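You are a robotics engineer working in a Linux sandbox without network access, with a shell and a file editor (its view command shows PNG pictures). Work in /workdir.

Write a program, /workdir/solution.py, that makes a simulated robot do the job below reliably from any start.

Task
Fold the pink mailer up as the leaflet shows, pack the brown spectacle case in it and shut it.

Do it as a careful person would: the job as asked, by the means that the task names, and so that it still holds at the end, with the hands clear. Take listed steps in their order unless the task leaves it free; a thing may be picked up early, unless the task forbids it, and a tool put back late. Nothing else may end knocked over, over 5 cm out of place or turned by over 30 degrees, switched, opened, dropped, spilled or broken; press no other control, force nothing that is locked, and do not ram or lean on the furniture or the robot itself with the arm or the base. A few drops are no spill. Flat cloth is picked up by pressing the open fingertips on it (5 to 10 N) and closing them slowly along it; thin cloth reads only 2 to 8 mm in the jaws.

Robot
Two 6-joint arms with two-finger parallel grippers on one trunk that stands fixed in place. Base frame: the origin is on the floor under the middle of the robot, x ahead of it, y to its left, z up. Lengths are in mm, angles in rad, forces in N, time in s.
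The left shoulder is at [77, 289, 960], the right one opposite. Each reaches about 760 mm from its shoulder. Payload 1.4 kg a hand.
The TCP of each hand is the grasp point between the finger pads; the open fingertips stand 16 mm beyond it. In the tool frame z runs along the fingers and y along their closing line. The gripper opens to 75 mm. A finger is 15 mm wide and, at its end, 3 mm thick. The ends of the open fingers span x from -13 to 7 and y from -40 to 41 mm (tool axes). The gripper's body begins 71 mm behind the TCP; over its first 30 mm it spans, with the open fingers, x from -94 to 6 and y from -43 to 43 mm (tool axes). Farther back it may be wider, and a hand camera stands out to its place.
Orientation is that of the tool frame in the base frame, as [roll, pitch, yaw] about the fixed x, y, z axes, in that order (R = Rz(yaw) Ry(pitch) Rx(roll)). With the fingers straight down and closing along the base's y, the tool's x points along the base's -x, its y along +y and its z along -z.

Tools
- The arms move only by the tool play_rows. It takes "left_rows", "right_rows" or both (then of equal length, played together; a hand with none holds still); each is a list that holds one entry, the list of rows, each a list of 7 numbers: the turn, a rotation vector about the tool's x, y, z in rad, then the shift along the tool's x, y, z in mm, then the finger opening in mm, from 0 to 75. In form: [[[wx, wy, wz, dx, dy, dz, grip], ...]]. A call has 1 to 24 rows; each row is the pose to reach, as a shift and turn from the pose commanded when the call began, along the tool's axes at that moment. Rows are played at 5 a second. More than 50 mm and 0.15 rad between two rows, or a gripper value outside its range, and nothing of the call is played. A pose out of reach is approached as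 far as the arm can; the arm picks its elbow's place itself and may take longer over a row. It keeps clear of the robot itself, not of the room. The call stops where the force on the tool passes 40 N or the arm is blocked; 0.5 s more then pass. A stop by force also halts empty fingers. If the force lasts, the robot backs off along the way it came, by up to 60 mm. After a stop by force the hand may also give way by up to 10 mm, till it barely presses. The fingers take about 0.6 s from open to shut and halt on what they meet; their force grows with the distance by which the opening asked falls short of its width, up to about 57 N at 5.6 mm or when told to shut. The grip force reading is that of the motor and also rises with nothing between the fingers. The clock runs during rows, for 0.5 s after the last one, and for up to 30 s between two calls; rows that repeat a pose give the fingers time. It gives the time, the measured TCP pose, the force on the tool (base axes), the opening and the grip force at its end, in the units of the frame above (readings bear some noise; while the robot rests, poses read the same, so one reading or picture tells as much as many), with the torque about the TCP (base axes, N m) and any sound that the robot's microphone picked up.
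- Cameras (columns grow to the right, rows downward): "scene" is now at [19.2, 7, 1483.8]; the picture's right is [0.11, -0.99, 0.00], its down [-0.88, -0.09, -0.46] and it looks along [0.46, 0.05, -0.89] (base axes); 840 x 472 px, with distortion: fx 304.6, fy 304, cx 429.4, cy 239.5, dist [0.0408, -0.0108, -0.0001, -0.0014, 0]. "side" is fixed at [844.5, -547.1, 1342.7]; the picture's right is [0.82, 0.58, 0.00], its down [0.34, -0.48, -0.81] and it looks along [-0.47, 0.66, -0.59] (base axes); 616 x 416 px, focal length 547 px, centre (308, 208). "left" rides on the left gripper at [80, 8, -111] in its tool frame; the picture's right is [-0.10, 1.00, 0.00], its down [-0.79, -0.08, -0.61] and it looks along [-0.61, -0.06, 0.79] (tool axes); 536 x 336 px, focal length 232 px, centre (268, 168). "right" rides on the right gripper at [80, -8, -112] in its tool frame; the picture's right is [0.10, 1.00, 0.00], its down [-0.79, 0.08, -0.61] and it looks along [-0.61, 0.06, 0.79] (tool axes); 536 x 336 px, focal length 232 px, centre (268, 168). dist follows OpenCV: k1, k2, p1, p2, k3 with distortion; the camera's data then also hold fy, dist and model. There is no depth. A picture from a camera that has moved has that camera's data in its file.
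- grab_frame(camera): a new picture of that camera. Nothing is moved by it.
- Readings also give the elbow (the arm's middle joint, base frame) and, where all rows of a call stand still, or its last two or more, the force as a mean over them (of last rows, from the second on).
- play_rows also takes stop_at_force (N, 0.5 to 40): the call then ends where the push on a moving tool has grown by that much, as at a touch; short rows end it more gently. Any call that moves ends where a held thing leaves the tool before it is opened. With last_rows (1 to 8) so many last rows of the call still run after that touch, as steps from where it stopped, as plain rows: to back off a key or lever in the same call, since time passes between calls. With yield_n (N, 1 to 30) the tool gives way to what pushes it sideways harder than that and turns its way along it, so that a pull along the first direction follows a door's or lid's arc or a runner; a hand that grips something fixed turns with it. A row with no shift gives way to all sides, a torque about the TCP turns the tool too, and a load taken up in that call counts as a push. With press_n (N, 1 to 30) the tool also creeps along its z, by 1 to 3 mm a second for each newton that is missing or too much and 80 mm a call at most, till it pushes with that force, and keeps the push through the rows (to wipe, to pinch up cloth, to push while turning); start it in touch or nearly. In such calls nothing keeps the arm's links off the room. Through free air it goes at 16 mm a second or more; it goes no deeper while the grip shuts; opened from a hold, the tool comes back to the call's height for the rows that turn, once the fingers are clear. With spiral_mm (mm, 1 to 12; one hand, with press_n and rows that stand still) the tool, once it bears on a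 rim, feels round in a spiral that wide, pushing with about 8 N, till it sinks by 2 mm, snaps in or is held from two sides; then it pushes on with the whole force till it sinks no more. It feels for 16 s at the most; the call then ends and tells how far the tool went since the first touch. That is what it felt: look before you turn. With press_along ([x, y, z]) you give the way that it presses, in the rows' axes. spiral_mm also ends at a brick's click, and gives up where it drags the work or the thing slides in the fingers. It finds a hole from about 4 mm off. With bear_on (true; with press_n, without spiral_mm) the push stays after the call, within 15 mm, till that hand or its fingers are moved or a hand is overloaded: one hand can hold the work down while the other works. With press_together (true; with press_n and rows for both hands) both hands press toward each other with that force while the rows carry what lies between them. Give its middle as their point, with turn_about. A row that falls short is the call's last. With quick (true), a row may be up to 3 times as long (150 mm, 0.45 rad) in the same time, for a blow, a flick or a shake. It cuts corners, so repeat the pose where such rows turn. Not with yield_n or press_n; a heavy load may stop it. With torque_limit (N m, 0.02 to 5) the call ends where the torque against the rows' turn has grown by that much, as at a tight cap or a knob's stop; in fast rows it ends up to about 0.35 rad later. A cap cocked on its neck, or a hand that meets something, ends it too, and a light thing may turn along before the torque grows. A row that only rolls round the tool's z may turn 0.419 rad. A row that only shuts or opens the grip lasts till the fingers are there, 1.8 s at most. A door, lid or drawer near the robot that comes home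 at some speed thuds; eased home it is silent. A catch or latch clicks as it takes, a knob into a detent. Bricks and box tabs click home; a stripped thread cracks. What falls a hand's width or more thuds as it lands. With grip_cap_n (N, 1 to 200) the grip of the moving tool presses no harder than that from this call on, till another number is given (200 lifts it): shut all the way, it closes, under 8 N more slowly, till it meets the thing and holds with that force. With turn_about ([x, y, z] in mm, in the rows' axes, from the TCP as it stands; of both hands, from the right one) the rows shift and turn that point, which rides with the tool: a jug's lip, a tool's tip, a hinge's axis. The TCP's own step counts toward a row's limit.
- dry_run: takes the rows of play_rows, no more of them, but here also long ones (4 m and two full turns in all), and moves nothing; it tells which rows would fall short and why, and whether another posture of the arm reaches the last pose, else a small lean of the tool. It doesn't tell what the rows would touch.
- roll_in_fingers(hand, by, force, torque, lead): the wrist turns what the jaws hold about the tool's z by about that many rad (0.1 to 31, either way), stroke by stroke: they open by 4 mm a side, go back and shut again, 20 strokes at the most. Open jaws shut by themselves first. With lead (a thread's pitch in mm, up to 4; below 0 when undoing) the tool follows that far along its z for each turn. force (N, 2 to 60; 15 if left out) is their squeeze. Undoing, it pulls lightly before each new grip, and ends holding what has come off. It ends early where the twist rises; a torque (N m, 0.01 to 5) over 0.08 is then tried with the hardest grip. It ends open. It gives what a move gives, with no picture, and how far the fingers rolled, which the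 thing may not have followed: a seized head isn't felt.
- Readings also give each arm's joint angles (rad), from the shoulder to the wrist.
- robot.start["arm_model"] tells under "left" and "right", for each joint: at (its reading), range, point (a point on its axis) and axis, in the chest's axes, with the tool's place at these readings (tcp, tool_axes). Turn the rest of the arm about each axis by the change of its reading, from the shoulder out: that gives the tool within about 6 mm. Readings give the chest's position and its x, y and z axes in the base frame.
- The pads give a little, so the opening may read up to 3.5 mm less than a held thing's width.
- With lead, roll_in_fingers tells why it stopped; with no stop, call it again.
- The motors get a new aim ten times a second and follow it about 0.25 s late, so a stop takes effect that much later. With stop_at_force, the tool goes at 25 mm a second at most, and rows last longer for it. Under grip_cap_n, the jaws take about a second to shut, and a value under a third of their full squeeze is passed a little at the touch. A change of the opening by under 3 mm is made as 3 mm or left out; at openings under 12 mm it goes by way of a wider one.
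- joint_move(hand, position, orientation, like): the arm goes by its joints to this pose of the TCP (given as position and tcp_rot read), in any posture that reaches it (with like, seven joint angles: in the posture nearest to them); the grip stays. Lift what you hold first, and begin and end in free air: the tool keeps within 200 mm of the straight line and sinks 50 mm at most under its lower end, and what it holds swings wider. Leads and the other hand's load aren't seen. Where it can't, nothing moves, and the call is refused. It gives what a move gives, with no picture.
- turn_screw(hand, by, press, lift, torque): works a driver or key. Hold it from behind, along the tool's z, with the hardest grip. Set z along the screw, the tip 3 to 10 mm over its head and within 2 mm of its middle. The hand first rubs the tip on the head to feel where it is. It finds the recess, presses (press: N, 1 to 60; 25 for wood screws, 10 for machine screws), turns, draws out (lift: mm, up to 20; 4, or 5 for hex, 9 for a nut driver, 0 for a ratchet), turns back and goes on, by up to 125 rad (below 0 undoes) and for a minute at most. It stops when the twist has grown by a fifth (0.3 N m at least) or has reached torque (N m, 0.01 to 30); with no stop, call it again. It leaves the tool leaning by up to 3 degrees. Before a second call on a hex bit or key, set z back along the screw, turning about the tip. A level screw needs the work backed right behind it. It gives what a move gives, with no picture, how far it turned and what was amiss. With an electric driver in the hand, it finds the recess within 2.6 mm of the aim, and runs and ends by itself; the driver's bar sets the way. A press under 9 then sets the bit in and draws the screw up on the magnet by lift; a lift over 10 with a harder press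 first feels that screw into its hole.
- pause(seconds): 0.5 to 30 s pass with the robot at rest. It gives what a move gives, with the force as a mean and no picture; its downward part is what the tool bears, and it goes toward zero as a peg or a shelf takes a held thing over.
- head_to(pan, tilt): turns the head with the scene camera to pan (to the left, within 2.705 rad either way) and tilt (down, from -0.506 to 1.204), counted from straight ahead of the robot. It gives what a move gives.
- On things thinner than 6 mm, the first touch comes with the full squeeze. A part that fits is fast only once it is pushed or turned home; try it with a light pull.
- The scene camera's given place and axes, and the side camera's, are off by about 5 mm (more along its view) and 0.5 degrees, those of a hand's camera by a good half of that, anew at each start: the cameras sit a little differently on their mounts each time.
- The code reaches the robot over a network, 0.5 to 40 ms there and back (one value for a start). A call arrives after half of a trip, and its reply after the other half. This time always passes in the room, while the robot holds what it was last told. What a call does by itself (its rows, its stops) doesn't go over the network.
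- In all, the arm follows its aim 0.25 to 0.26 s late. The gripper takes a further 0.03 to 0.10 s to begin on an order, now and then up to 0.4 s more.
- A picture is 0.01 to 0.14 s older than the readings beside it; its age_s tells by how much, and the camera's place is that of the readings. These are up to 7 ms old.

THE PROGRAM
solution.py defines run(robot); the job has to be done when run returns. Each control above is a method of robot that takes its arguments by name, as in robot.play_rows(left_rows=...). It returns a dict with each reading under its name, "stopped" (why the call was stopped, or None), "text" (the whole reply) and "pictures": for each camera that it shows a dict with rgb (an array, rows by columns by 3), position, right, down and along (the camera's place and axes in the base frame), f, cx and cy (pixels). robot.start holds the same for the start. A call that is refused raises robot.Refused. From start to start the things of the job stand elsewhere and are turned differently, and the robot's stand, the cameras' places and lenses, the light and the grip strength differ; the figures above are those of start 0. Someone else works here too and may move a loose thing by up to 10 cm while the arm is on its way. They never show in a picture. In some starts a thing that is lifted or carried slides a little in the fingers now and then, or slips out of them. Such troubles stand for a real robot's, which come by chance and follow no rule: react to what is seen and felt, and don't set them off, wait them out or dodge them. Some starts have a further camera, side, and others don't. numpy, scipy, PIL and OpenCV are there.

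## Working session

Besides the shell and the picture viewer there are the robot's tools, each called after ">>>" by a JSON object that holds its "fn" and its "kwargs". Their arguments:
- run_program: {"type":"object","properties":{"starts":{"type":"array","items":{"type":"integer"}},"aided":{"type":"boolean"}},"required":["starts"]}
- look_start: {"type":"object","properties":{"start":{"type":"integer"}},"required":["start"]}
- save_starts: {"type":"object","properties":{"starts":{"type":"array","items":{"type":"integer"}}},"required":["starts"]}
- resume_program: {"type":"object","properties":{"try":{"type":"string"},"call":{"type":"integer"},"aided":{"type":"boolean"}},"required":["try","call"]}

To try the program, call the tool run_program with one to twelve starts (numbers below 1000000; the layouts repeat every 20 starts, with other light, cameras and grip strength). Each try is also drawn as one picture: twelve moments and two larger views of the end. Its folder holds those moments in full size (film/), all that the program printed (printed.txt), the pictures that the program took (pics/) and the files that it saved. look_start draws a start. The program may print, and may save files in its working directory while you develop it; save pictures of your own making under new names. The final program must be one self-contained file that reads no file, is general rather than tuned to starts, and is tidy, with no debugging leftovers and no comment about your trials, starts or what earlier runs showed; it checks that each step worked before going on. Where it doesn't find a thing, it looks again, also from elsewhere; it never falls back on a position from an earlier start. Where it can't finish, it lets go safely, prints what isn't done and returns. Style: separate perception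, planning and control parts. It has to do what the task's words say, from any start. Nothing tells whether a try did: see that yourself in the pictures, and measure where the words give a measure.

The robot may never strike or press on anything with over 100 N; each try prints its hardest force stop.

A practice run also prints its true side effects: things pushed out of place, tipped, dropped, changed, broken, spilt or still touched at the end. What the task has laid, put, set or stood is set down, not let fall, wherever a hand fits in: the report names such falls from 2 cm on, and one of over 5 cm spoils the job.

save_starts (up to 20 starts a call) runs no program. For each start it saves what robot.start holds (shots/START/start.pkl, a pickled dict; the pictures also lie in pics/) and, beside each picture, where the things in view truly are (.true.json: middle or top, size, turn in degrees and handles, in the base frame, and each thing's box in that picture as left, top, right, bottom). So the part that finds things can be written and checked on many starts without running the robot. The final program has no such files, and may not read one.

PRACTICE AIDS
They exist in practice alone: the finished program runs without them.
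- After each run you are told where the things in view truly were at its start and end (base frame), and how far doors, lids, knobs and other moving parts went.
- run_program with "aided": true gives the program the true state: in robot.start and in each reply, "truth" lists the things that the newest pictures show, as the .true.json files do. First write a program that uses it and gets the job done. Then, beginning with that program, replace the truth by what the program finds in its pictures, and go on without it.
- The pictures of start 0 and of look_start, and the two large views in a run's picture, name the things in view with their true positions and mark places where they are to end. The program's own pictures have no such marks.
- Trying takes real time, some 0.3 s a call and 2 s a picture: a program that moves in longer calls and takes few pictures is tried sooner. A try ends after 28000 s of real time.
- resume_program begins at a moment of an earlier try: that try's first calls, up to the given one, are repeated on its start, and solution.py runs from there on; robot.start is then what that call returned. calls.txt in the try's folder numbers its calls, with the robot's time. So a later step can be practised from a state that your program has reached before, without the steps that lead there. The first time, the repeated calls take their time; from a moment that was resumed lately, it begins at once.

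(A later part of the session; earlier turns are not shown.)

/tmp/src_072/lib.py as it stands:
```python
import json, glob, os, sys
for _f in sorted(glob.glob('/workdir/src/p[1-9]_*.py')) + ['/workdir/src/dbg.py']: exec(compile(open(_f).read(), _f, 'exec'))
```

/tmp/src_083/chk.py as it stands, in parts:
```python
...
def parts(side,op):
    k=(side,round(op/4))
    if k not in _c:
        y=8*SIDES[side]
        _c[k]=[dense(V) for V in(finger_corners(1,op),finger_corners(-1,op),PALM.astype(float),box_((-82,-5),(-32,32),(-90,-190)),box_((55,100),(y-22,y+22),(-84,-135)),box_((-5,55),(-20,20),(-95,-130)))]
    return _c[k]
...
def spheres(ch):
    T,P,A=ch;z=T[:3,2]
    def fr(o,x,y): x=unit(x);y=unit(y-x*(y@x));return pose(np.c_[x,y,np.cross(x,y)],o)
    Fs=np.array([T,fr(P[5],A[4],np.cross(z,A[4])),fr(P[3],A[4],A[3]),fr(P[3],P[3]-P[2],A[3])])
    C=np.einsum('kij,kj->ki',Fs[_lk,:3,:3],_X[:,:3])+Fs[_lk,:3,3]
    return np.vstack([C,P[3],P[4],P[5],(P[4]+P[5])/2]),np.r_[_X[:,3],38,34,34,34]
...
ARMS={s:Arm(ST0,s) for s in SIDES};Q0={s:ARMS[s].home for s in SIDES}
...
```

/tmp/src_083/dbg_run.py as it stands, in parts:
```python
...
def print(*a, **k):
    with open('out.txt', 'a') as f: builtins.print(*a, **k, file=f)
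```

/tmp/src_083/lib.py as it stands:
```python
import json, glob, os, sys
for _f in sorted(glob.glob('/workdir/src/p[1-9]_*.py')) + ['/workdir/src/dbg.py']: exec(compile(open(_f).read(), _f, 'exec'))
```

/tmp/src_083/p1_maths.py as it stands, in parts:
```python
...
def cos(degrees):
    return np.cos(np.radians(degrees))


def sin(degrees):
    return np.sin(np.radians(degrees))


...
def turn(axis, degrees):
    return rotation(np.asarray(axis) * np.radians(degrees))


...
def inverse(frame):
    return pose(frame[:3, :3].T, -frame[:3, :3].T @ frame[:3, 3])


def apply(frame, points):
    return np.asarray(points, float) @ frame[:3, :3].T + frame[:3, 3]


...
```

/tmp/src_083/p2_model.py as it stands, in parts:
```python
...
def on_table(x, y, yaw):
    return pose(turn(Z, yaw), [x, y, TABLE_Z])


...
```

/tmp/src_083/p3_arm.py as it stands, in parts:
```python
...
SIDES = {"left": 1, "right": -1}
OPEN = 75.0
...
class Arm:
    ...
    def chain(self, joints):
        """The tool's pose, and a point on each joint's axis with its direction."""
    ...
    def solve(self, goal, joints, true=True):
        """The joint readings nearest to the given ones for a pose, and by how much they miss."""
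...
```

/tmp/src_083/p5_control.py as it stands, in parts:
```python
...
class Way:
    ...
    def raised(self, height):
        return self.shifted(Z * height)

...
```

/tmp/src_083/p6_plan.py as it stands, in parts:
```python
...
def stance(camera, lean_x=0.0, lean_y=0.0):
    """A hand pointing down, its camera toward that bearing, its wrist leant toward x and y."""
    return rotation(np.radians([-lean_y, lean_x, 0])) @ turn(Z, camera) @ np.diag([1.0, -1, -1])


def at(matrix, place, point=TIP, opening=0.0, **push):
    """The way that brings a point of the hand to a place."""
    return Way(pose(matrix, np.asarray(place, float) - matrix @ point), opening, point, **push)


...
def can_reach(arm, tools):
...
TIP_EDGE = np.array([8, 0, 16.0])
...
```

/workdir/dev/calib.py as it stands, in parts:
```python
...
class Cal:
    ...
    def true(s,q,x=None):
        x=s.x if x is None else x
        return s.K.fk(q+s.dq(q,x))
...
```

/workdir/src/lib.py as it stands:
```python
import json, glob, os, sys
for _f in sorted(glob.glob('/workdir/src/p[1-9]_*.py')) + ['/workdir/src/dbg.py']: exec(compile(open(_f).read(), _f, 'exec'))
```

```bash
cd /workdir/src; cat p8_steps.py; cat x_a.py x_b.py mk dry.py; cat /tmp/c2.py
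```

```text
# ------------------------------------------------------------------ the job


def locate_case(bench):
    """Finds the case from afar, then from near by with the right hand's camera."""
    bench.rest(*SIDES)
    case = find_case(bench.view("scene"))
    if case is None:
        raise Trouble("the case can't be found")
    arm = bench.arms["right"]
    toward = bearing(arm.points[1] - case[:3, 3])
    bench.hands.swing(right=(lookout_joints(arm, case[:3, 3], toward, 360), OPEN))
    near = find_case(bench.view("right"), case[:3, 3])
    return case if near is None else near


def slide_case(bench, goal):
    """A fingertip on its top slides the case to a place on the table."""
    arm = bench.arms["right"]
    for _ in range(4):
        case = locate_case(bench)
        shift = (goal - case[:3, 3]) * [1, 1, 0]
        print('case', case[:2, 3].round(), round(heading(case)), 'goal', goal[:2].round(), TRUTH['C']['centre'], TRUTH['C']['yaw'], TRUTH['C']['tilt'])
        if np.linalg.norm(shift) < 25:
            return
        home, ahead = apply(inverse(case), arm.points[1]), unit(shift) @ case[:3, :3]
        spot = apply(case, [35 * unit(home)[0], -4 * ahead[1], CASE[2]])
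        down, along = drag_ways(arm, np.linspace(spot, spot + shift, 9), 8)
        bench.approach(ROOM, right=down[0])
        bench.hands.follow(ROOM, {"right": down})
        bench.hands.drive(ROOM, {"right": along}, step=10)
        bench.rise(50, "right")
    raise Trouble("the case won't slide to its place")


def slide_blank(bench, work):
    """Two fingertips slide the blank to the work frame."""
    for _ in range(5):
        off = difference(work, bench.frame)
        if abs(off[2]) < 4 and np.linalg.norm(off[3:]) < 15:
            return
        tracks = drag_tracks(bench.arms, bench.table, bench.frame, work)
        plans = {side: drag_ways(bench.arms[side], track, 9) for side, track in tracks.items()}
        bench.approach(ROOM, **{side: down[0] for side, (down, _) in plans.items()})
        bench.hands.follow(ROOM, {side: down for side, (down, _) in plans.items()})
        bench.hands.drive(ROOM, {side: along for side, (_, along) in plans.items()}, step=10)
        bench.rise(60, *SIDES)
        bench.rest(*SIDES)
        bench.frame = find_blank(bench.view("scene"))[0]
        bench.look()
    raise Trouble("the blank won't slide to its place")


def lift_side_flap(bench, side):
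    """Pinches the flat inner wall against its crease and pivots, so that it keeps a set."""
    out = X * -SIDES[side]
    landing = lift_landing(out[:2] * 149.5, out, 57, 270, 15)
    bench.hold(side, landing)
    landed = bench.here(side, landing[0].point)
    bench.move(side, [lift_way(landed, out, tilt) for tilt in (-1.5, -0.5)])
    bench.hands.grip(side, 0, 13, 6)
    for tilts in ((0.5, 1.5, 2.5, 4, 6), (9, 13, 18), (24, 30), (36,), (42,), (48,)):
        ways = [lift_way(landed, out, tilt) for tilt in tilts]
        if bench.hands.width(side) < 35 or not can_reach(bench.arms[side], [bench.frame @ ways[-1].tool]):
            break
        bench.move(side, ways, grip=0, step=2)
    rep(bench, side, 'up', cams=())
    bench.hands.grip(side, OPEN)
    bench.move(side, [lift_way(landed, out, 15, 5), lift_way(landed, out, 15, 0).raised(50)], grip=OPEN)
    bench.look()


def lift_front_wall(bench):
    """The left hand tilts the blank by its flap, so that the right one can take the front wall."""
    outside, under, lifted, lowered = flap_lift_ways()
    bench.hold("left", [outside.raised(90), outside.raised(12), outside, under])
    bench.hands.grip("left", 0, 15, 2)
    bench.move("left", [lifted], grip=0)
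    pinch = front_pinch_ways()
    bench.hold("right", [pinch[0].backed(110), pinch[0]])
    rep(bench, 'right', 'under', pinch[0].point); zs(bench)
    bench.move("left", [lowered], grip=0)
    bench.move("right", pinch[1:], grip_cap_n=200)
    bench.hands.grip("right", 0, 30, 2)
    rep(bench, 'right', 'clamp')
    bench.move("left", [under.raised(8)], grip=0)
    bench.hands.grip("left", 36, rows=1)
    bench.move("left", [outside.shifted([-10, 0, 4]), outside.shifted([-20, 0, 60])])
    bench.move("right", [pinch[-1].pushing(-Z * 4)])
    rep(bench, 'right', 'press')
    bench.move("right", [*pinch[-2::-1], pinch[0].backed(110)], grip_cap_n=200)
    bench.look()


def scoop_back_wall(bench):
    """A press on the lifted front wall tips the lid off the table, so that a finger gets under."""
    rests = bench.angles
    hold = holding((-10, -8), 18, 12, 8, -33)
    touch, flat = (at(hold[-1].tool[:3, :3], [-25, -56.5 - 32 * cos(a), BOARD + 32 * sin(a)])
                   for a in (rests["front"], 0))
    bench.hold("right", [touch.raised(70), touch.raised(8), touch, flat.pushing(-Z * 6)])
    rep(bench, 'right', 'seesaw', cams=('side',))
    under = scoop_ways(rests, [8])[0].shifted([4, -4, 0])
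    bench.hold("left", [under.shifted([-90, -40, 90]), under.shifted([-72, -5, 25]), under.shifted([-62, 0, 0]), under])
    rep(bench, 'left', 'under', under.point, cams=('side',))
    bench.move("right", [flat, touch.raised(15), hold[-1].raised(45), *hold[1:]])
    rep(bench, 'right', 'hold', cams=('side',))
    bench.drive(left=scoop_ways(rests, [20, 32, 44, 56, 68, 78, 86, 88]))
    rep(bench, 'left', 'end', under.point, cams=('side',))
    back = scoop_ways({**rests, "back": 43}, [70, 55, 43])
    clear = back[-1].shifted([0, 10, -10])
    bench.move("left", [*back, clear, clear.shifted([-85, -10, 25]), clear.shifted([-100, -40, 80])])
    bench.leave("right")
    bench.look()


def raise_back_wall(bench):
    """Folds the back wall far over; the holding hand steps out from under the lid for the last part."""
    rests = bench.angles
    rest = rests["back"]
    hold = holding((20, -33), 18, 11, 28, -42)
    aside = [hold[2], hold[2].shifted([15, 0, 5]), hold[2].shifted([160, 0, 22])]
    bench.hold("right", hold)
    ways = back_wall_ways(rests, [*np.linspace(rest - 8, 110, 8), 118, 125, 131, 135])
    behind = ways[0].shifted(np.array([0, sin(rest), -cos(rest)]) * np.interp(rest, [45, 80], [26, 10]) + Z * 4)
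    bench.hold("left", [behind.shifted([-100, -40, 80]), behind.shifted([-80, -5, 15]), behind])
    bench.drive(left=ways, right=braced(hold[-1], ways))
    bench.move("right", aside)
    rep(bench, 'left', 'aside', cams=())
    bench.drive(left=back_wall_ways(rests, [142, 149, 155, 160, 164, 164]))
    rep(bench, 'left', 'end', cams=())
    back = back_wall_ways({**rests, "back": 90}, [148, 134, 122, 110, 99, 88])
    bench.move("left", back[:2])
    bench.move("right", [*aside[::-1], hold[-1]])
    rep(bench, 'left', 'in', cams=())
    bench.move("left", [*back[2:], back[-1].shifted([0, 22, 0]), back[-1].shifted([0, 40, 35]), back[-1].shifted([-110, 25, 60])])
    bench.leave("right")
    bench.look()


def raise_front_wall(bench):
    rests = bench.angles
    hold = holding((0, 13), 19, 182, -26, -8)
    ways = front_wall_ways(rests, [*np.linspace(rests["front"], 130, 10), 140, 148, 156, 163, 168, 168])
    bench.hold("left", hold)
    bench.hold("right", [ways[0].shifted([0, -30, 70]), ways[0].shifted([0, -14, 3]), ways[0].shifted([0, -3, 0])])
    bench.drive(right=ways, left=braced(hold[-1], ways))
    rep(bench, 'right', 'end', cams=())
    back = front_wall_ways({**rests, "front": 90}, [145, 130, 115, 100, 88])
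    bench.move_both(right=back, left=[hold[-1]])
    bench.move("right", [back[-1].shifted([0, -15, 5]), back[-1].shifted([20, -25, 70])])
    bench.leave("left")
    bench.look()


def fold_ears(bench, side, ears):
    """One hand holds the base while the other bends ears in far enough to stay."""
    rests = dict(bench.angles)
    bench.hold(OTHER[side], holding(*EAR_HOLDS[OTHER[side]]))
    for ear in ears:
        ways = ear_ways(rests, ear, [*np.linspace(rests[ear] - 25, 140, 10), 152, 158])
        above = ways[0].backed(100) if "back" in ear else ways[0].raised(70)
        if ear == ears[0]:
            bench.approach(**{side: above})
        bench.move(side, [above, ways[0].backed(0)])
        bench.drive(**{side: ways[1:]})
        rep(bench, side, 'end', cams=('side',))
        rests[ear] = 78
        back = ear_ways(rests, ear, [140, 120, 100])
        bench.move(side, [*back, back[-1].backed(100)])
    bench.leave(OTHER[side])
    bench.look()


def crease_side_wall(bench, side):
    """Breaks in the creases at the outer wall's top and foot, which the softer third one would spare."""
    bench.hold(OTHER[side], holding(*WALL_HOLDS[OTHER[side]]))
    sheathe = sheathe_ways(side)
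    bench.hold(side, [sheathe[0].raised(90), sheathe[0].raised(12), sheathe[0]])
    bench.drive(5, **{side: sheathe[1:]})
    bench.hands.grip(side, 0, 45, 5)
    rep(bench, side, 'clamp', sheathe[-1].point)
    for w in crease_ways(side):
        bench.move(side, [w], step=5, grip=0)
        rep(bench, side, 'crease', w.point, cams=())
    bench.hands.grip(side, 30)
    rep(bench, side, 'open', w.point)
    here = bench.here(side)
    bench.move(side, [here.backed(0), here.backed(90)])
    bench.leave(OTHER[side])
    bench.look()


def square_walls(bench, side):
    """A press on a side's two ears draws the front and back walls upright."""
    pin = pinning(bench.angles, side)
    bench.hold(side, pin[:3])
    bench.move(side, pin[3:], step=4)
    rep(bench, side, 'pin', pin[0].point)
    bench.leave(side)


def crimp_side_wall(bench, side):
    """The shut jaws lean inward till the tabs click, then ease off. Returns whether they did."""
    for lean in range(0, 37, 4):
        bench.move(side, [crimp_way(side, lean, 57, min(4 + lean / 2, 12))], grip_cap_n=200)
        clicked = "click" in bench.hands.reading["text"]
        if clicked:
            break
    rep(bench, side, f'crimp{lean}')
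    for cap in (57, 38, 22, 10):
        bench.move(side, [crimp_way(side, lean + 5, cap, cap / 5)], grip_cap_n=cap)
        bench.hands.grip(side, 0, cap, 2)
    way = crimp_way(side, lean + 5, 0, 0)
    way.opening = bench.hands.width(side) + 14
    bench.move(side, [way], grip_cap_n=200)
    bench.hands.grip(side, way.opening, rows=2)
    bench.move(side, [way.backed(25), way.backed(45), way.backed(45).raised(50)])
    return clicked


def close_side_wall(bench, side):
    """Stands the outer wall up and rolls the inner one over the ears, till its tabs click."""
    rests, other = bench.angles, OTHER[side]
    bench.hold(other, holding(*WALL_HOLDS[other]))
    stand = stand_ways(side, np.linspace(rests[f"{side} outer"] - 10, 89, 5))
    bench.hold(side, [stand[0].backed(90), stand[0].backed(0)])
    bench.drive(6, **{side: stand[1:] + roll_over_ways(side)})
    for cap in (12, 30):
        bench.move(side, [crimp_way(side, 0, cap, 2)], grip_cap_n=cap)
        bench.hands.grip(side, 0, cap, 3)
        rep(bench, side, 'squeeze', stand[0].point)
    bench.leave(other)
    bench.rest(other)
    crimp_side_wall(bench, side)
    bench.look()


def pack_case(bench):
    arm = bench.arms["right"]
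    case = locate_case(bench)
    grasp = case_grasp(arm, case)
    print('case', case[:2, 3].round(), round(heading(case)), TRUTH.get('C'), grasp and difference(np.eye(4), grasp.tool).round())
    if grasp is None:
        raise Trouble("the case is out of reach")
    bench.approach(case, right=grasp.raised(70))
    bench.hands.follow(case, {"right": [grasp.raised(10), grasp]})
    bench.hands.grip("right", 0, 30, 3)
    rep(bench, 'right', 'grip')
    held = Way(inverse(case) @ bench.hands.tool("right"), 0)
    bench.hands.follow(case, {"right": [held.raised(75)]})
    seated = seat_way(held)
    for shift in ([240, 15, 75], [200, -15, 75], [0, -15, 75]):
        bench.move("right", [seated.shifted(shift)], step=20)
        rep(bench, 'right', 'over')
    bench.move("right", [seated.shifted([0, 0, 55]), seated.raised(8), seated.pushing(-Z * 3)])
    rep(bench, 'right', 'down')
    seated.opening = 62
    bench.hands.grip("right", 62, rows=2)
    bench.move("right", [seated, seated.raised(55), seated.shifted([30, -30, 110])])
    bench.look()
    print(TRUTH['C'], apply(inverse(TRUTH['F']), TRUTH['C']['centre']))


def bend_flaps(bench, flaps, stages):
    """Each hand named takes a flap of the lid and leads it through folds, so that they keep a set."""
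    rests = bench.angles
    entries = {side: flap_grip_ways(rests, side, flap) for side, flap in flaps.items()}
    bench.approach(**{side: ways[0] for side, ways in entries.items()})
    bench.move_both(**entries)
    bench.hands.play({side: [(bench.hands.goal[side], NO_LOAD, 0)] * 3 for side in flaps}, grip_cap_n=30)
    for folds in stages:
        ways = {side: turned(rests, folds, flap, entries[side][-1]) for side, flap in flaps.items()}
        press = -Z * 4 / len(flaps) * (folds is not stages[-1])
        bench.hands.follow(bench.frame, {side: [way.pushing(press)] for side, way in ways.items()}, grip=0)
        rep(bench, list(flaps)[0], 'bend')
    bench.move_both(**{side: [way, way, way.backed(60)] for side, way in ways.items()})
    rep(bench, list(flaps)[0], 'free')
    bench.look()


def shift_tray(bench, goal):
    """Takes the tray by its front wall and slides it to a frame."""
    grasp = at(flanking("left", 25), [-35, -56.5, 30], opening=36)
    bench.hold("left", [grasp.raised(90), grasp.raised(30), grasp])
    bench.hands.grip("left", 0, 15, 3)
    held = Way(bench.here("left").tool, 0)
    bench.frame = goal
    bench.move("left", [held], step=6)
    bench.hands.grip("left", 36, rows=2)
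    bench.move("left", [grasp.raised(90)])
    bench.look()


def double_wing(bench, side):
    """While the other wing is held, a bent wing is folded flat on the lid, so that it stays square."""
    other = OTHER[side]
    hold = flap_grip_ways(bench.angles, other, f"{other} wing")
    come, push, leave = wing_ways(bench.angles, side)
    bench.hold(other, hold)
    bench.hands.grip(other, 0, 30, 3)
    held = Way(hold[-1].tool, 0, force=-Z * 2.5)
    bench.hold(side, come)
    bench.drive(3, **{side: push, other: braced(held, push)})
    bench.hands.grip(side, 0, 40, 3)
    rep(bench, side, 'flat', push[-1].point)
    bench.move(side, leave)
    rep(bench, side, 'free', push[-1].point)
    bench.move(other, [hold[-1], *hold[::-1]])
    bench.look()


def crease_lid(bench):
    """Takes the lid down once, so that it stays half shut."""
    ways = lid_crease_ways(bench.angles)
    bench.hold("right", [ways[0].shifted([15, 5, 35]), ways[0].shifted([0, 6, 8])])
    bench.move("right", ways, step=8)
    rep(bench, 'right', 'lower', TIP_EDGE)
    bench.move("right", [ways[-1].shifted([0, 8, 40]), ways[-1].shifted([0, 30, 85]), ways[-1].shifted([40, 30, 110])])
    bench.look()


def shut_lid(bench):
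    """The left hand brings the lid down while the right one steers the tuck flap inside the front wall."""
    hook, fold = tuck_crease_ways(bench.angles)
    ajar = hook[0]
    bench.hold("left", [ajar.shifted([-110, 35, 70]), ajar.shifted([0, 22, 28]), ajar.shifted([0, 10, 4])])
    bench.hold("right", [fold[0].shifted([60, -22, 40]), fold[0].shifted([0, -14, 4])])
    bench.chase(left=[ajar] * 3 + hook, right=[fold[0].shifted([0, -y, 4]) for y in (10, 4, 0)] + fold)
    rep(bench, 'right', 'bent', TIP_EDGE)
    hook, tuck = tuck_in_ways()
    bench.move_both(right=[way.shifted(0) for way in fold[-2:1:-2]] + [fold[1].shifted([0, -15, 0])], left=[ajar])
    bench.move("right", [tuck[0].shifted([0, -30, 12]), tuck[0].shifted([0, -3, 8])])
    rep(bench, 'right', 'hop', TIP_EDGE)
    bench.chase(left=hook, right=tuck)
    rep(bench, 'right', 'in', TIP_EDGE)
    way = bench.here("right")
    bench.move_both(right=[way.shifted([0, -30, 5]), way.shifted([70, -40, 40])], left=[hook_way(78, 4)])
    rep(bench, 'left', 'alone', ajar.point)
    bench.drive(6, left=[hook_way(lid, 4) for lid in (80, 85, 90, 90)])
    rep(bench, 'left', 'shut', ajar.point)
    bench.rise(30, "left")
    rep(bench, 'left', 'off', ajar.point)
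    bench.move("left", [lid_way(90, 0, 92).raised(50), lid_way(90, 1, 92), lid_way(90, 10, 92)])
    rep(bench, 'left', 'home', TIP_EDGE)
    bench.rise(50, "left")
    bench.look()
def run(robot):
    b = Aided(robot); b.survey()
    try:
        work = work_frame(b.table); print('work', work[:2, 3])
        slide_case(b, apply(work, [314, 104, 0]))
    except Trouble as e: print('TROUBLE', e)
    try:
        slide_blank(b, work)
        for k in range(4):
            if b.angles.get('front', 0) < 15: lift_flap(b, 'left', (-40, -56.5), -Y, 51.5, 180, 20, 42)
        for side, s in SIDES.items():
            for k in range(3):
                if b.angles.get(side + ' inner', 0) < 14: lift_flap(b, side, (-149.5 * s, 0), -X * s, 57, 270, 15, 48)
        TRUTH['verbose'] = 1
        scoop_back_wall(b)
        raise_back_wall(b)
        raise_front_wall(b)
    except Trouble as e: print('TROUBLE', e)
def run(robot):
    b = bench = restore(robot, '/workdir/runs/080_start0/s25.pkl')
    TRUTH['verbose'] = 1; TRUTH['skip'] = ('ear', 'outer', 'top', 'inner', 'front', 'back')
    try:
        shut_lid(b)
    except Trouble as e: print('TROUBLE', e)
#!/bin/sh
cd /workdir/src; cat p[1-9]_*.py dbg.py dbg_run.py "$@" > ../solution.py; python3 -m py_compile ../solution.py
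exec(open('/workdir/src/chk.py').read())
import inspect
def checkq(F,q,ops,angles):
    out={};geo={};pts=place_points(panel_poses(angles),PL,PP)
    for s in q:
        arm=ARMS[s];ch=arm.chain(q[s]);op=ops[s];T=ch[0]
        out[s[0]+'lim']=np.degrees(min((q[s]-arm.limits[0]).min(),(arm.limits[1]-q[s]).min(),2.95-q[s][2],q[s][2]-.35))
        P=apply(T,np.vstack([p for p,_ in parts(s,op)]));C,R=spheres(ch);geo[s]=(P,C,R,op,T)
        beam=lambda p:np.linalg.norm(np.maximum(np.c_[p[:,0]-185,p[:,2]-845],0),axis=1)+np.minimum(np.maximum(p[:,0]-185,p[:,2]-845),0)
        out[s[0]+'beam']=min(beam(P).min(),(beam(C)-R).min())
        leaf=lambda p:np.maximum((545+max(F[1,3]+20,0)*1.05+.5*(p[:,2]-740)-p@INWARD)*.9,p[:,2]-1060)
        out[s[0]+'leaf']=min(leaf(P).min(),(leaf(C)-R).min())
        loc=apply(inverse(T),P);out[s[0]+'tab']=min(P[loc[:,2]<-10,2].min(),(C[:,2]-R).min())-740
        d=np.minimum(sdist(s,op,inverse(F)@T,pts),(np.linalg.norm(apply(F,pts)[:,None]-C,axis=2)-R).min(1))-1.4
        for i,n in enumerate(NAMES):
            if abs(pts[PL==i,2]).max()>4: out[s[0]+':'+SHORT[n]]=d[PL==i].min()
    a,b=geo['left'],geo['right']
    out['arms']=min(sdist('left',a[3],a[4],b[0]).min(),sdist('right',b[3],b[4],a[0]).min(),(sdist('left',a[3],a[4],b[1])-b[2]).min(),(sdist('right',b[3],b[4],a[1])-a[2]).min(),(np.linalg.norm(a[1][:,None]-b[1],axis=2)-a[2][:,None]-b[2]).min())
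    return out
class DryHands(Hands):
    def joints(s,side): return s.goal[side] if hasattr(s,'goal') else s.arms[side].home
    def width(s,side): return s.opening[side] or getattr(s,'fakew',50)
    def on_step(s,*a): pass
    def play(s,paths,**o):
        fr=[f for f in inspect.stack(0) if 'p8_' in f.filename or 'p9_' in f.filename];key=(fr[0].function,fr[0].lineno) if fr else ('?',0)
        if key!=s.key: s.flush();s.key=key
        n=max(map(len,paths.values()))
        for k in range(n):
            for side,p in paths.items(): s.goal[side],s.load[side],s.opening[side]=p[max((k+1)*len(p)//n-1,0)]
            s.n+=1
            if k%2 and k<n-1: continue
            A={**s.b.angles,**(fr[0].frame.f_locals.get('rests',{}) if fr else {})}
            for kk,v in checkq(s.b.frame,s.goal,s.opening,A).items():
                if kk[0] in [x[0] for x in paths] or kk=='arms':
                    if kk not in s.worst or v<s.worst[kk][0]: s.worst[kk]=(v,s.n)
    def flush(s):
        t=' '.join(f'{k}={v:.0f}@{n}' for k,(v,n) in s.worst.items() if v<(8 if ':' in k else 12 if 'tab' in k or 'lim' in k else 20))
        if t: print(f'  {s.key[0]}:{s.key[1]} n{s.n}',t)
        s.worst={};s.n=0
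class Dry(Bench):
    def __init__(b,F,angles):
        b.hands=h=DryHands(type('R',(),dict(start=ST0)));h.b=b;h.key=None;h.worst={};h.n=0;b.arms=h.arms;b.frame=F;b.angles=dict(angles);b.watching=set(SIDES);b.entries={}
        t=apply(F,[0,20,20])
        for s in SIDES: h.goal[s]=lookout_joints(b.arms[s],t,heading(F)+LOOKOUTS[s])
    def look(b,*a,**k):
        b.angles.update(getattr(b,'after',{}));b.withdraw(*SIDES);b.hands.flush()
def rep(*a,**k): pass
def dry(f,angles,*a,after={},frames=None,**k):
    for F in frames or [on_table(410,-20,-74),on_table(428,90,-68)]:
        print(f'== {f.__name__} {a} ({F[0,3]:.0f},{F[1,3]:.0f},{heading(F):.0f})');b=Dry(F,{**dict.fromkeys(NAMES[1:],0),**angles});b.after=after
        try: f(b,*a,**k)
        except Trouble as e: print('TROUBLE',e,b.hands.key)
        b.hands.flush()
def zs(b): pass
exec(open('/workdir/src/chk.py').read())
import json,glob
def truth(n):
    out={}
    for f in glob.glob(f'/workdir/shots/{n}/pics/*.true.json'):
        d=json.load(open(f))
        for t in (d if isinstance(d,list) else d.get('things',d)): out[t['name']]=t
    return out
def grasp(arm,case):
    end, flank = np.sign(apply(inverse(case), arm.points[1])[:2])
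    options = product((0, 15, 30, 45, 55,62), (0, 5, 10), (0, 20, 40,52))
    for lean, tilt, along in sorted(options, key=lambda o: np.sum(np.divide(o, [25, 7, 25]) ** 2)):
        matrix = turn(X, -flank * tilt) @ stance(90 - 90 * end, end * lean)
        way = at(matrix, [end * along, 0, 5 + 40 * sin(tilt)], opening=OPEN)
        if can_reach(arm, [case @ way.raised(45).tool, case @ way.tool]): return lean,tilt,along
def hook(arm,case):
    home=apply(inverse(case), arm.points[1]);end, flank = np.sign(home[:2])
    for lean,skew,along in sorted(product((20,30,40,50,56,62),(0,10,20),(0,15)),key=lambda o: np.sum(np.divide(o, [25, 10, 15]) ** 2)):
        t=90*flank-skew*end*flank
        way=at(stance(t,lean*cos(t),lean*sin(t)),[end*along,-flank*(32+37*sin(skew)),16],TIP_EDGE,OPEN)
        if can_reach(arm, [case @ way.raised(35).tool, case @ way.tool]): return lean,skew,along
for n in range(20):
    T=truth(n);c=T['brown spectacle case'];m=T['pink mailer'];case=on_table(*c['centre'][:2],c['yaw'])
    print(n,m['centre'][:2],m['yaw'],c['centre'][:2],c['yaw'],'inblank',apply(inverse(on_table(*m['centre'][:2],m['yaw'])),case[:3,3])[:2].round(),*[f'{s[0]}G{grasp(ARMS[s],case)} {s[0]}H{hook(ARMS[s],case)}' for s in ('right','left')])
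```

View /workdir/start0/pics/000_scene.png

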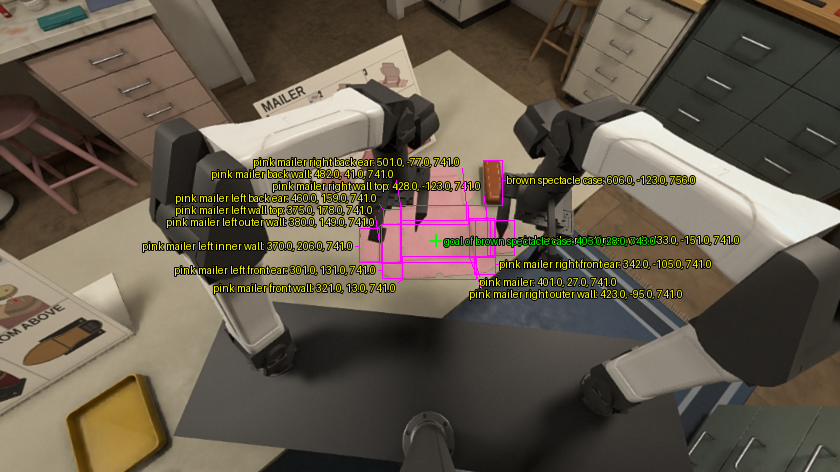

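```bash
cd /workdir; python3 /tmp/c2.py; cat src/chk.py; cat last; ls shots | tr '\n' ' '; ls shots/0/pics
```

```text
0 [401.0, 27.0] -80.0 [606.0, -123.0] -175.0 inblank [183. 176.] rG(30, 0, 0) rH(40, 10, 15) lG(55, 5, 20) lH(62, 20, 15)
1 [473.0, 84.0] -68.0 [722.0, -31.0] -129.0 inblank [200. 188.] rG(55, 5, 20) rHNone lGNone lHNone
2 [283.0, 103.0] -9.0 [575.0, -129.0] -60.0 inblank [ 325. -183.] rG(15, 5, 0) rH(30, 0, 0) lG(45, 0, 0) lH(62, 20, 15)
3 [282.0, 93.0] -40.0 [563.0, -41.0] -128.0 inblank [301.  78.] rG(15, 0, 20) rH(40, 0, 0) lGNone lH(40, 0, 0)
4 [247.0, 118.0] -42.0 [552.0, -35.0] -73.0 inblank [329.  90.] rG(30, 5, 0) rH(30, 0, 0) lG(30, 0, 0) lH(40, 0, 15)
5 [370.0, 111.0] -59.0 [672.0, -19.0] -26.0 inblank [267. 192.] rG(62, 5, 0) rH(56, 10, 15) lG(45, 0, 20) lHNone
6 [375.0, 155.0] -53.0 [625.0, 82.0] -34.0 inblank [209. 156.] rGNone rH(56, 0, 15) lG(30, 0, 0) lH(56, 10, 15)
7 [417.0, -6.0] -12.0 [655.0, -174.0] -77.0 inblank [ 268. -115.] rGNone rH(40, 0, 0) lGNone lHNone
8 [395.0, 85.0] -23.0 [653.0, 0.0] 94.0 inblank [271.  23.] rGNone rH(56, 0, 0) lG(62, 10, 20) lH(56, 0, 0)
9 [378.0, 250.0] -15.0 [622.0, -6.0] -87.0 inblank [ 302. -184.] rG(55, 10, 20) rH(50, 0, 0) lG(45, 10, 0) lH(50, 0, 0)
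10 [360.0, 81.0] 3.0 [575.0, -42.0] -98.0 inblank [ 208. -134.] rG(30, 0, 0) rH(30, 0, 15) lG(45, 10, 0) lH(40, 0, 15)
11 [357.0, 98.0] -26.0 [621.0, -10.0] 158.0 inblank [285.  19.] rG(45, 5, 0) rH(50, 0, 0) lG(45, 0, 0) lH(62, 20, 15)
12 [407.0, 110.0] -17.0 [624.0, -93.0] -149.0 inblank [ 267. -131.] rG(30, 0, 0) rH(56, 10, 15) lGNone lH(62, 0, 0)
13 [273.0, 143.0] -55.0 [574.0, -26.0] -160.0 inblank [311. 150.] rG(30, 0, 0) rH(50, 10, 15) lG(30, 5, 20) lH(40, 0, 15)
14 [319.0, 26.0] -57.0 [522.0, -162.0] 66.0 inblank [268.  68.] rG(0, 0, 0) rH(20, 0, 0) lGNone lH(50, 0, 0)
15 [379.0, 56.0] -73.0 [670.0, -82.0] 114.0 inblank [217. 238.] rGNone rH(50, 0, 0) lG(62, 5, 20) lHNone
16 [252.0, 124.0] -47.0 [535.0, 34.0] -141.0 inblank [259. 146.] rG(30, 0, 0) rH(40, 20, 15) lG(15, 5, 0) lH(30, 0, 0)
17 [371.0, 5.0] -69.0 [553.0, -136.0] 60.0 inblank [197. 119.] rG(15, 0, 0) rH(20, 0, 0) lGNone lH(50, 0, 0)
18 [421.0, -32.0] -55.0 [726.0, -75.0] 23.0 inblank [210. 225.] rG(45, 5, 20) rHNone lGNone lHNone
19 [254.0, 58.0] -42.0 [520.0, -126.0] -69.0 inblank [321.  41.] rG(0, 0, 0) rH(20, 0, 0) lG(30, 5, 20) lH(50, 10, 15)
exec(open('/workdir/src/lib.py').read())
from scipy.spatial import ConvexHull
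ST0=pickle.load(open('/workdir/shots/0/start.pkl','rb'))
def box_(x,y,z): return np.array([(a,b,c) for a in x for b in y for c in z],float)
def dense(V,step=14):
    H=ConvexHull(V);P=[V]
    for a,b in {tuple(sorted((s[i],s[(i+1)%3]))) for s in H.simplices for i in range(3)}:
        n=int(np.linalg.norm(V[a]-V[b])/step)
        if n:P.append(V[a]+(V[b]-V[a])*((np.arange(n)+1)/(n+1))[:,None])
    return np.vstack(P),np.unique(H.equations.round(4),axis=0)
_c={}
def parts(side,op):
    k=(side,round(op/4))
    if k not in _c:
        y=8*SIDES[side]
        _c[k]=[dense(V) for V in(finger_corners(1,op),finger_corners(-1,op),PALM.astype(float),box_((-82,-5),(-32,32),(-90,-190)),box_((55,100),(y-22,y+22),(-84,-135)),box_((-5,55),(-20,20),(-95,-130)))]
    return _c[k]
_lk,_X=pickle.load(open('/workdir/dev/spheres.pkl','rb'));_m=(_X[:,3]>13);_lk,_X=_lk[_m],_X[_m]
def spheres(ch):
    T,P,A=ch;z=T[:3,2]
    def fr(o,x,y): x=unit(x);y=unit(y-x*(y@x));return pose(np.c_[x,y,np.cross(x,y)],o)
    Fs=np.array([T,fr(P[5],A[4],np.cross(z,A[4])),fr(P[3],A[4],A[3]),fr(P[3],P[3]-P[2],A[3])])
    C=np.einsum('kij,kj->ki',Fs[_lk,:3,:3],_X[:,:3])+Fs[_lk,:3,3]
    return np.vstack([C,P[3],P[4],P[5],(P[4]+P[5])/2]),np.r_[_X[:,3],38,34,34,34]
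def sdist(side,op,T,pts,skip=None):
    L=apply(inverse(T),pts)
    return np.min([(L@E[:,:3].T+E[:,3]).max(1) for k,(_,E) in enumerate(parts(side,op)) if k!=skip],0)
_g=np.stack(np.meshgrid(np.arange(-210,211,7.),np.arange(-110,265,7.),[0.],indexing='ij'),-1).reshape(-1,3);_l=panel_at(_g)
PP=np.vstack([_g[_l>=0],EDGE_POINT]);PL=np.r_[_l[_l>=0],EDGE_PANEL]
def check(F,ways,angles,q0=None,ignore=()):
    """ways {side: Way in box frame} -> dict of clearances"""
    out={};geo={};q={}
    pts=place_points(panel_poses(angles),PL,PP)
    for s,w in ways.items():
        arm=ARMS[s];q[s],miss=arm.solve(F@w.tool,(q0 or Q0)[s]);ch=arm.chain(q[s]);op=w.opening or 0
        out[s[0]+'lim']=np.degrees(min((q[s]-arm.limits[0]).min(),(arm.limits[1]-q[s]).min(),2.95-q[s][2],q[s][2]-.35)) if miss<1 else -miss
        P=apply(F@w.tool,np.vstack([p for p,_ in parts(s,op)]));C,R=spheres(ch);geo[s]=(P,C,R,op,F@w.tool)
        beam=lambda p:np.linalg.norm(np.maximum(np.c_[p[:,0]-185,p[:,2]-845],0),axis=1)+np.minimum(np.maximum(p[:,0]-185,p[:,2]-845),0)
        out[s[0]+'beam']=min(beam(P).min(),(beam(C)-R).min())
        leaf=lambda p:np.maximum((545+max(F[1,3]+20,0)*1.05+.5*(p[:,2]-740)-p@INWARD)*.9,p[:,2]-1060)
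        out[s[0]+'leaf']=min(leaf(P).min(),(leaf(C)-R).min())
        loc=apply(inverse(F@w.tool),P);out[s[0]+'tab']=min(P[loc[:,2]<-10,2].min(),(C[:,2]-R).min())-740
        d=np.minimum(sdist(s,op,w.tool,pts,(0 if w.point[1]>0 else 1) if getattr(w,'skip',0) else None),(np.linalg.norm(apply(F,pts)[:,None]-C,axis=2)-R).min(1))-1.4
        for i,n in enumerate(NAMES):
            if n not in ignore and n!='base' and abs(pts[PL==i,2]).max()>4 and d[PL==i].min()<8: out[s[0]+':'+n]=d[PL==i].min()
    if len(geo)==2:
        a,b=geo['left'],geo['right']
        out['arms']=min(sdist('left',a[3],a[4],b[0]).min(),sdist('right',b[3],b[4],a[0]).min(),(sdist('left',a[3],a[4],b[1])-b[2]).min(),(sdist('right',b[3],b[4],a[1])-a[2]).min(),(np.linalg.norm(a[1][:,None]-b[1],axis=2)-a[2][:,None]-b[2]).min())
    return out,q
ARMS={s:Arm(ST0,s) for s in SIDES};Q0={s:ARMS[s].home for s in SIDES}
def report(name,frames,steps,ignore=()):
    """steps: list of (ways, angles)"""
    print('==',name)
    for F in frames:
        worst={};q=None
        for k,(ways,angles) in enumerate(steps):
            o,qq=check(F,ways,angles,q,ignore);q={**Q0,**(q or {}),**qq}
            for key,v in o.items():
                if key not in worst or v<worst[key][0]: worst[key]=(v,k)
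        print(f'  ({F[0,3]:.0f},{F[1,3]:.0f},{heading(F):.0f})',' '.join(f'{key}={v:.0f}@{k}' for key,(v,k) in worst.items() if v<25))
from scipy.optimize import minimize
FR=[on_table(410,-25,-70),on_table(425,85,-70)]
def margin(frames,steps,ignore,cap=22):
    v=[]
    for F in frames:
        q=None
        for ways,angles in steps:
            o,qq=check(F,ways,angles,q,ignore);q={**Q0,**(q or {}),**qq}
            v+=[x*(2.5 if ':' in k else 2 if 'tab' in k else 1) for k,x in o.items() if not any(k.endswith(i) for i in ignore)]
    v=np.minimum(np.array(v),cap+20);return -6*np.log(np.exp(-np.maximum(v,-60)/6).sum())
def optimise(name,build,x0,scale,ignore=(),frames=None,n=120,pen=lambda x:0):
    frames=frames or FR;x=np.array(x0,float);sc=np.array(scale,float);rng=np.random.default_rng(0)
    f=lambda x:margin(frames,build(x),ignore)-pen(x);best=f(x);s=1.
    for k in range(n):
        y=x+sc*s*rng.normal(size=len(x))*(rng.random(len(x))<.5);v=f(y)
        if v>best:x,best,s=y,v,min(s*1.3,1.5)
        else:s=max(s*.95,.25)
    report(f'{name} {x.round(0).astype(int).tolist()} {best:.0f}',frames,build(x),ignore);return x
#!/bin/sh
d=$(ls -d /workdir/runs/* | tail -1); echo $d; cat $d/out.txt; tail -5 $d/printed.txt 2>/dev/null
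0 1 10 11 12 13 14 15 16 17 18 19 2 3 4 5 6 7 8 9 000_left.json
000_left.png
000_left.true.json
000_right.json
000_right.png
000_right.true.json
000_scene.json
000_scene.png
000_scene.true.json
000_side.json
000_side.png
000_side.true.json
```

```bash
cd /workdir/runs; grep -H '^case\|case won' 04[7-9]*/out.txt 05[0-1]*/out.txt | cut -c1-160 | head -50; ls | tail -40 | tr '\n' ' '
```

```text
049_start0/out.txt:case [ 619. -110.] 7 goal [ 630. -279.] [606.0, -123.0, 756.0] -175.0 0
049_start0/out.txt:case [ 632. -289.] -6 goal [ 630. -279.] [620.0, -304.0, 756.0] 171.0 0
049_start1/out.txt:case [731. -29.] 51 goal [ 630. -174.] [722.0, -31.0, 756.0] -129.0 0
049_start1/out.txt:case [731. -28.] 51 goal [ 630. -174.] [722.0, -31.0, 756.0] -129.0 0
049_start2/out.txt:case [ 573. -139.] 119 goal [ 630. -279.] [575.0, -129.0, 756.0] -60.0 0
049_start2/out.txt:case [ 631. -278.] -68 goal [ 630. -279.] [637.0, -266.0, 756.0] -68.0 0
049_start6/out.txt:case [633.  86.] -32 goal [ 630. -169.] [625.0, 82.0, 756.0] -34.0 0
049_start6/out.txt:case [633.  86.] -32 goal [ 630. -169.] [625.0, 82.0, 756.0] -34.0 0
049_start6/out.txt:case [634.  86.] -32 goal [ 630. -169.] [625.0, 83.0, 756.0] -34.0 0
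049_start6/out.txt:case [636.  86.] -32 goal [ 630. -169.] [626.0, 83.0, 756.0] -34.0 0
049_start6/out.txt:TROUBLE the case won't slide to its place
049_start7/out.txt:case [ 654. -163.] -75 goal [ 630. -279.] [655.0, -174.0, 756.0] -77.0 0
049_start7/out.txt:case [ 635. -277.] -82 goal [ 630. -279.] [635.0, -287.0, 756.0] -85.0 0
049_start0 049_start1 049_start2 049_start4 049_start6 049_start7 050_start1 051_start1 052_start1 053_start1 054_start1 055_start1 056_start0 057_start0 058_start0 059_start0 060_start0 061_start0 062_start0 063_start0 064_start0 065_start0 066_start0 067_start0 068_start0 069_start0 070_start0 071_start0 072_start0 073_start0 074_start0 075_start0 076_start0 077_start0 078_start0 079_start0 080_start0 081_start0 082_start0 083_start0 
```

```bash
cd /workdir; cat > /tmp/c3.py <<'E'
exec(open('/workdir/src/chk.py').read())
arm=ARMS['right'];S=arm.points[1];print(S)
HP=np.vstack([p for p,_ in parts('right',0)[2:]])
for dirn in (25,):
  for cam in (0,-30,30,-60,60,-90,90):
    out=[]
    for lean in (30,40,45,50,55,60,65):
        t=dirn+180;M=stance(t+cam,lean*cos(t),lean*sin(t));best=None
        for r in range(500,800,5):
            w=at(M,np.r_[S[:2]+r*np.array([cos(dirn),sin(dirn)]),755],TIP_EDGE)
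            q,miss=arm.solve(w.tool,arm.home)
            if miss<1 and q[2]>.3: best=r;qq=q;T=w.tool
        if best:
            C,R=spheres(arm.chain(qq));out.append(f"{lean}:{best}/{min(apply(T,HP)[:,2].min(),(C[:,2]-R).min())-740:.0f}")
    print(cam,*out)
E
python3 /tmp/c3.py
```

```text
[  77.7 -290.7  960. ]
0 30:595/56 40:640/32 45:660/21 50:675/9 55:695/-3 60:710/-15 65:720/-26
-30 30:600/54 40:645/31 45:660/19 50:680/7 55:695/-5 60:710/-17 65:725/-29
30 30:600/58 40:645/36 45:660/24 50:680/13 55:695/1 60:710/-10 65:725/-21
-60 30:615/57 40:655/44 45:675/35 50:690/24 55:705/13 60:720/3 65:730/-8
60 30:615/57 40:655/44 45:675/38 50:690/31 55:705/24 60:720/15 65:730/5
-90 30:640/55 40:675/41 45:690/34 50:705/27 55:720/19 60:730/12 65:735/5
90 30:640/55 40:675/41 45:690/34 50:705/27 55:720/19 60:725/12 65:735/5
```

```bash
cd /workdir; cat > /tmp/c2.py <<'E'
exec(open('/workdir/src/chk.py').read())
import json,glob
def truth(n):
    out={}
    for f in glob.glob(f'/workdir/shots/{n}/pics/*.true.json'):
        d=json.load(open(f))
        for t in (d if isinstance(d,list) else d.get('things',d)): out[t['name']]=t
    return out
HP={s:np.vstack([p for p,_ in parts(s,75)[2:]]) for s in SIDES}
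def grasp(arm,case):
    end, flank = np.sign(apply(inverse(case), arm.points[1])[:2])
    options = product((0, 15, 30, 40,47), (0, 6, 12), (0, 20, 40,55))
    for lean, tilt, along in sorted(options, key=lambda o: np.sum(np.divide(o, [25, 8, 22]) ** 2)):
        matrix = turn(X, -flank * tilt) @ stance(90 - 90 * end, end * lean)
        way = at(matrix, [end * along, 0, 5 + 40 * sin(tilt)+max(lean-35,0)/2], opening=OPEN)
        if can_reach(arm, [case @ way.raised(45).tool, case @ way.tool]): return lean,tilt,along,round(apply(way.tool,HP[arm.side])[:,2].min())
def hook(arm,case):
    home=apply(inverse(case), arm.points[1]);end, flank = np.sign(home[:2])
    for lean,skew,along in sorted(product((20,30,40,45,50),(0,15,30),(0,20,40)),key=lambda o: np.sum(np.divide(o, [25, 15, 20]) ** 2)):
        t=90*flank-skew*end*flank
        way=at(stance(t,lean*cos(t),lean*sin(t)),[end*along,-flank*(42+37*sin(skew)),18],TIP_EDGE,OPEN)
        if can_reach(arm, [case @ way.raised(25).tool, case @ way.tool]): return lean,skew,along,round(apply(way.tool,HP[arm.side])[:,2].min())
for n in range(20):
    T=truth(n);c=T['brown spectacle case'];m=T['pink mailer'];case=on_table(*c['centre'][:2],c['yaw'])
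    print(n,c['centre'][:2],c['yaw'],*[f'{s[0]}G{grasp(ARMS[s],case)} {s[0]}H{hook(ARMS[s],case)}' for s in ('right','left')])
E
python3 /tmp/c2.py
```

```text
0 [606.0, -123.0] -175.0 rG(30, 0, 0, 43) rH(30, 15, 20, 59) lG(47, 12, 20, 10) lHNone
1 [722.0, -31.0] -129.0 rG(47, 12, 40, 13) rHNone lGNone lHNone
2 [575.0, -129.0] -60.0 rG(0, 6, 0, 76) rH(30, 0, 0, 59) lG(40, 0, 20, 21) lH(50, 30, 40, 12)
3 [563.0, -41.0] -128.0 rG(15, 0, 20, 72) rH(30, 0, 20, 59) lGNone lH(40, 0, 0, 35)
4 [552.0, -35.0] -73.0 rG(15, 6, 20, 72) rH(30, 0, 0, 59) lG(30, 0, 0, 43) lH(45, 0, 0, 24)
5 [672.0, -19.0] -26.0 rG(47, 12, 20, 10) rHNone lG(47, 0, 0, 8) lHNone
6 [625.0, 82.0] -34.0 rGNone rHNone lG(30, 0, 0, 43) lH(45, 15, 20, 24)
7 [655.0, -174.0] -77.0 rGNone rH(40, 0, 0, 35) lGNone lHNone
8 [653.0, 0.0] 94.0 rGNone rH(50, 0, 40, 12) lGNone lH(50, 15, 40, 12)
9 [622.0, -6.0] -87.0 rG(47, 12, 20, 13) rH(50, 0, 0, 12) lG(40, 12, 20, 26) lH(50, 0, 0, 12)
10 [575.0, -42.0] -98.0 rG(30, 0, 0, 43) rH(30, 0, 20, 59) lG(30, 12, 20, 47) lH(45, 0, 0, 24)
11 [621.0, -10.0] 158.0 rG(40, 6, 0, 22) rH(50, 0, 20, 12) lG(40, 0, 0, 21) lH(50, 30, 20, 12)
12 [624.0, -93.0] -149.0 rG(30, 0, 0, 43) rH(45, 15, 20, 24) lGNone lHNone
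13 [574.0, -26.0] -160.0 rG(30, 0, 0, 43) rH(45, 15, 0, 24) lG(30, 6, 20, 43) lH(45, 0, 0, 24)
14 [522.0, -162.0] 66.0 rG(0, 0, 0, 77) rH(20, 0, 0, 81) lGNone lH(50, 0, 20, 12)
15 [670.0, -82.0] 114.0 rGNone rH(50, 0, 0, 12) lG(47, 12, 55, 13) lHNone
16 [535.0, 34.0] -141.0 rG(30, 0, 0, 43) rH(40, 15, 20, 35) lG(15, 6, 0, 72) lH(30, 0, 0, 59)
17 [553.0, -136.0] 60.0 rG(15, 0, 0, 72) rH(20, 0, 0, 81) lGNone lH(50, 0, 20, 12)
18 [726.0, -75.0] 23.0 rG(47, 0, 20, 8) rHNone lGNone lHNone
19 [520.0, -126.0] -69.0 rG(0, 0, 0, 77) rH(20, 0, 0, 81) lG(40, 0, 0, 21) lH(45, 15, 20, 24)
```

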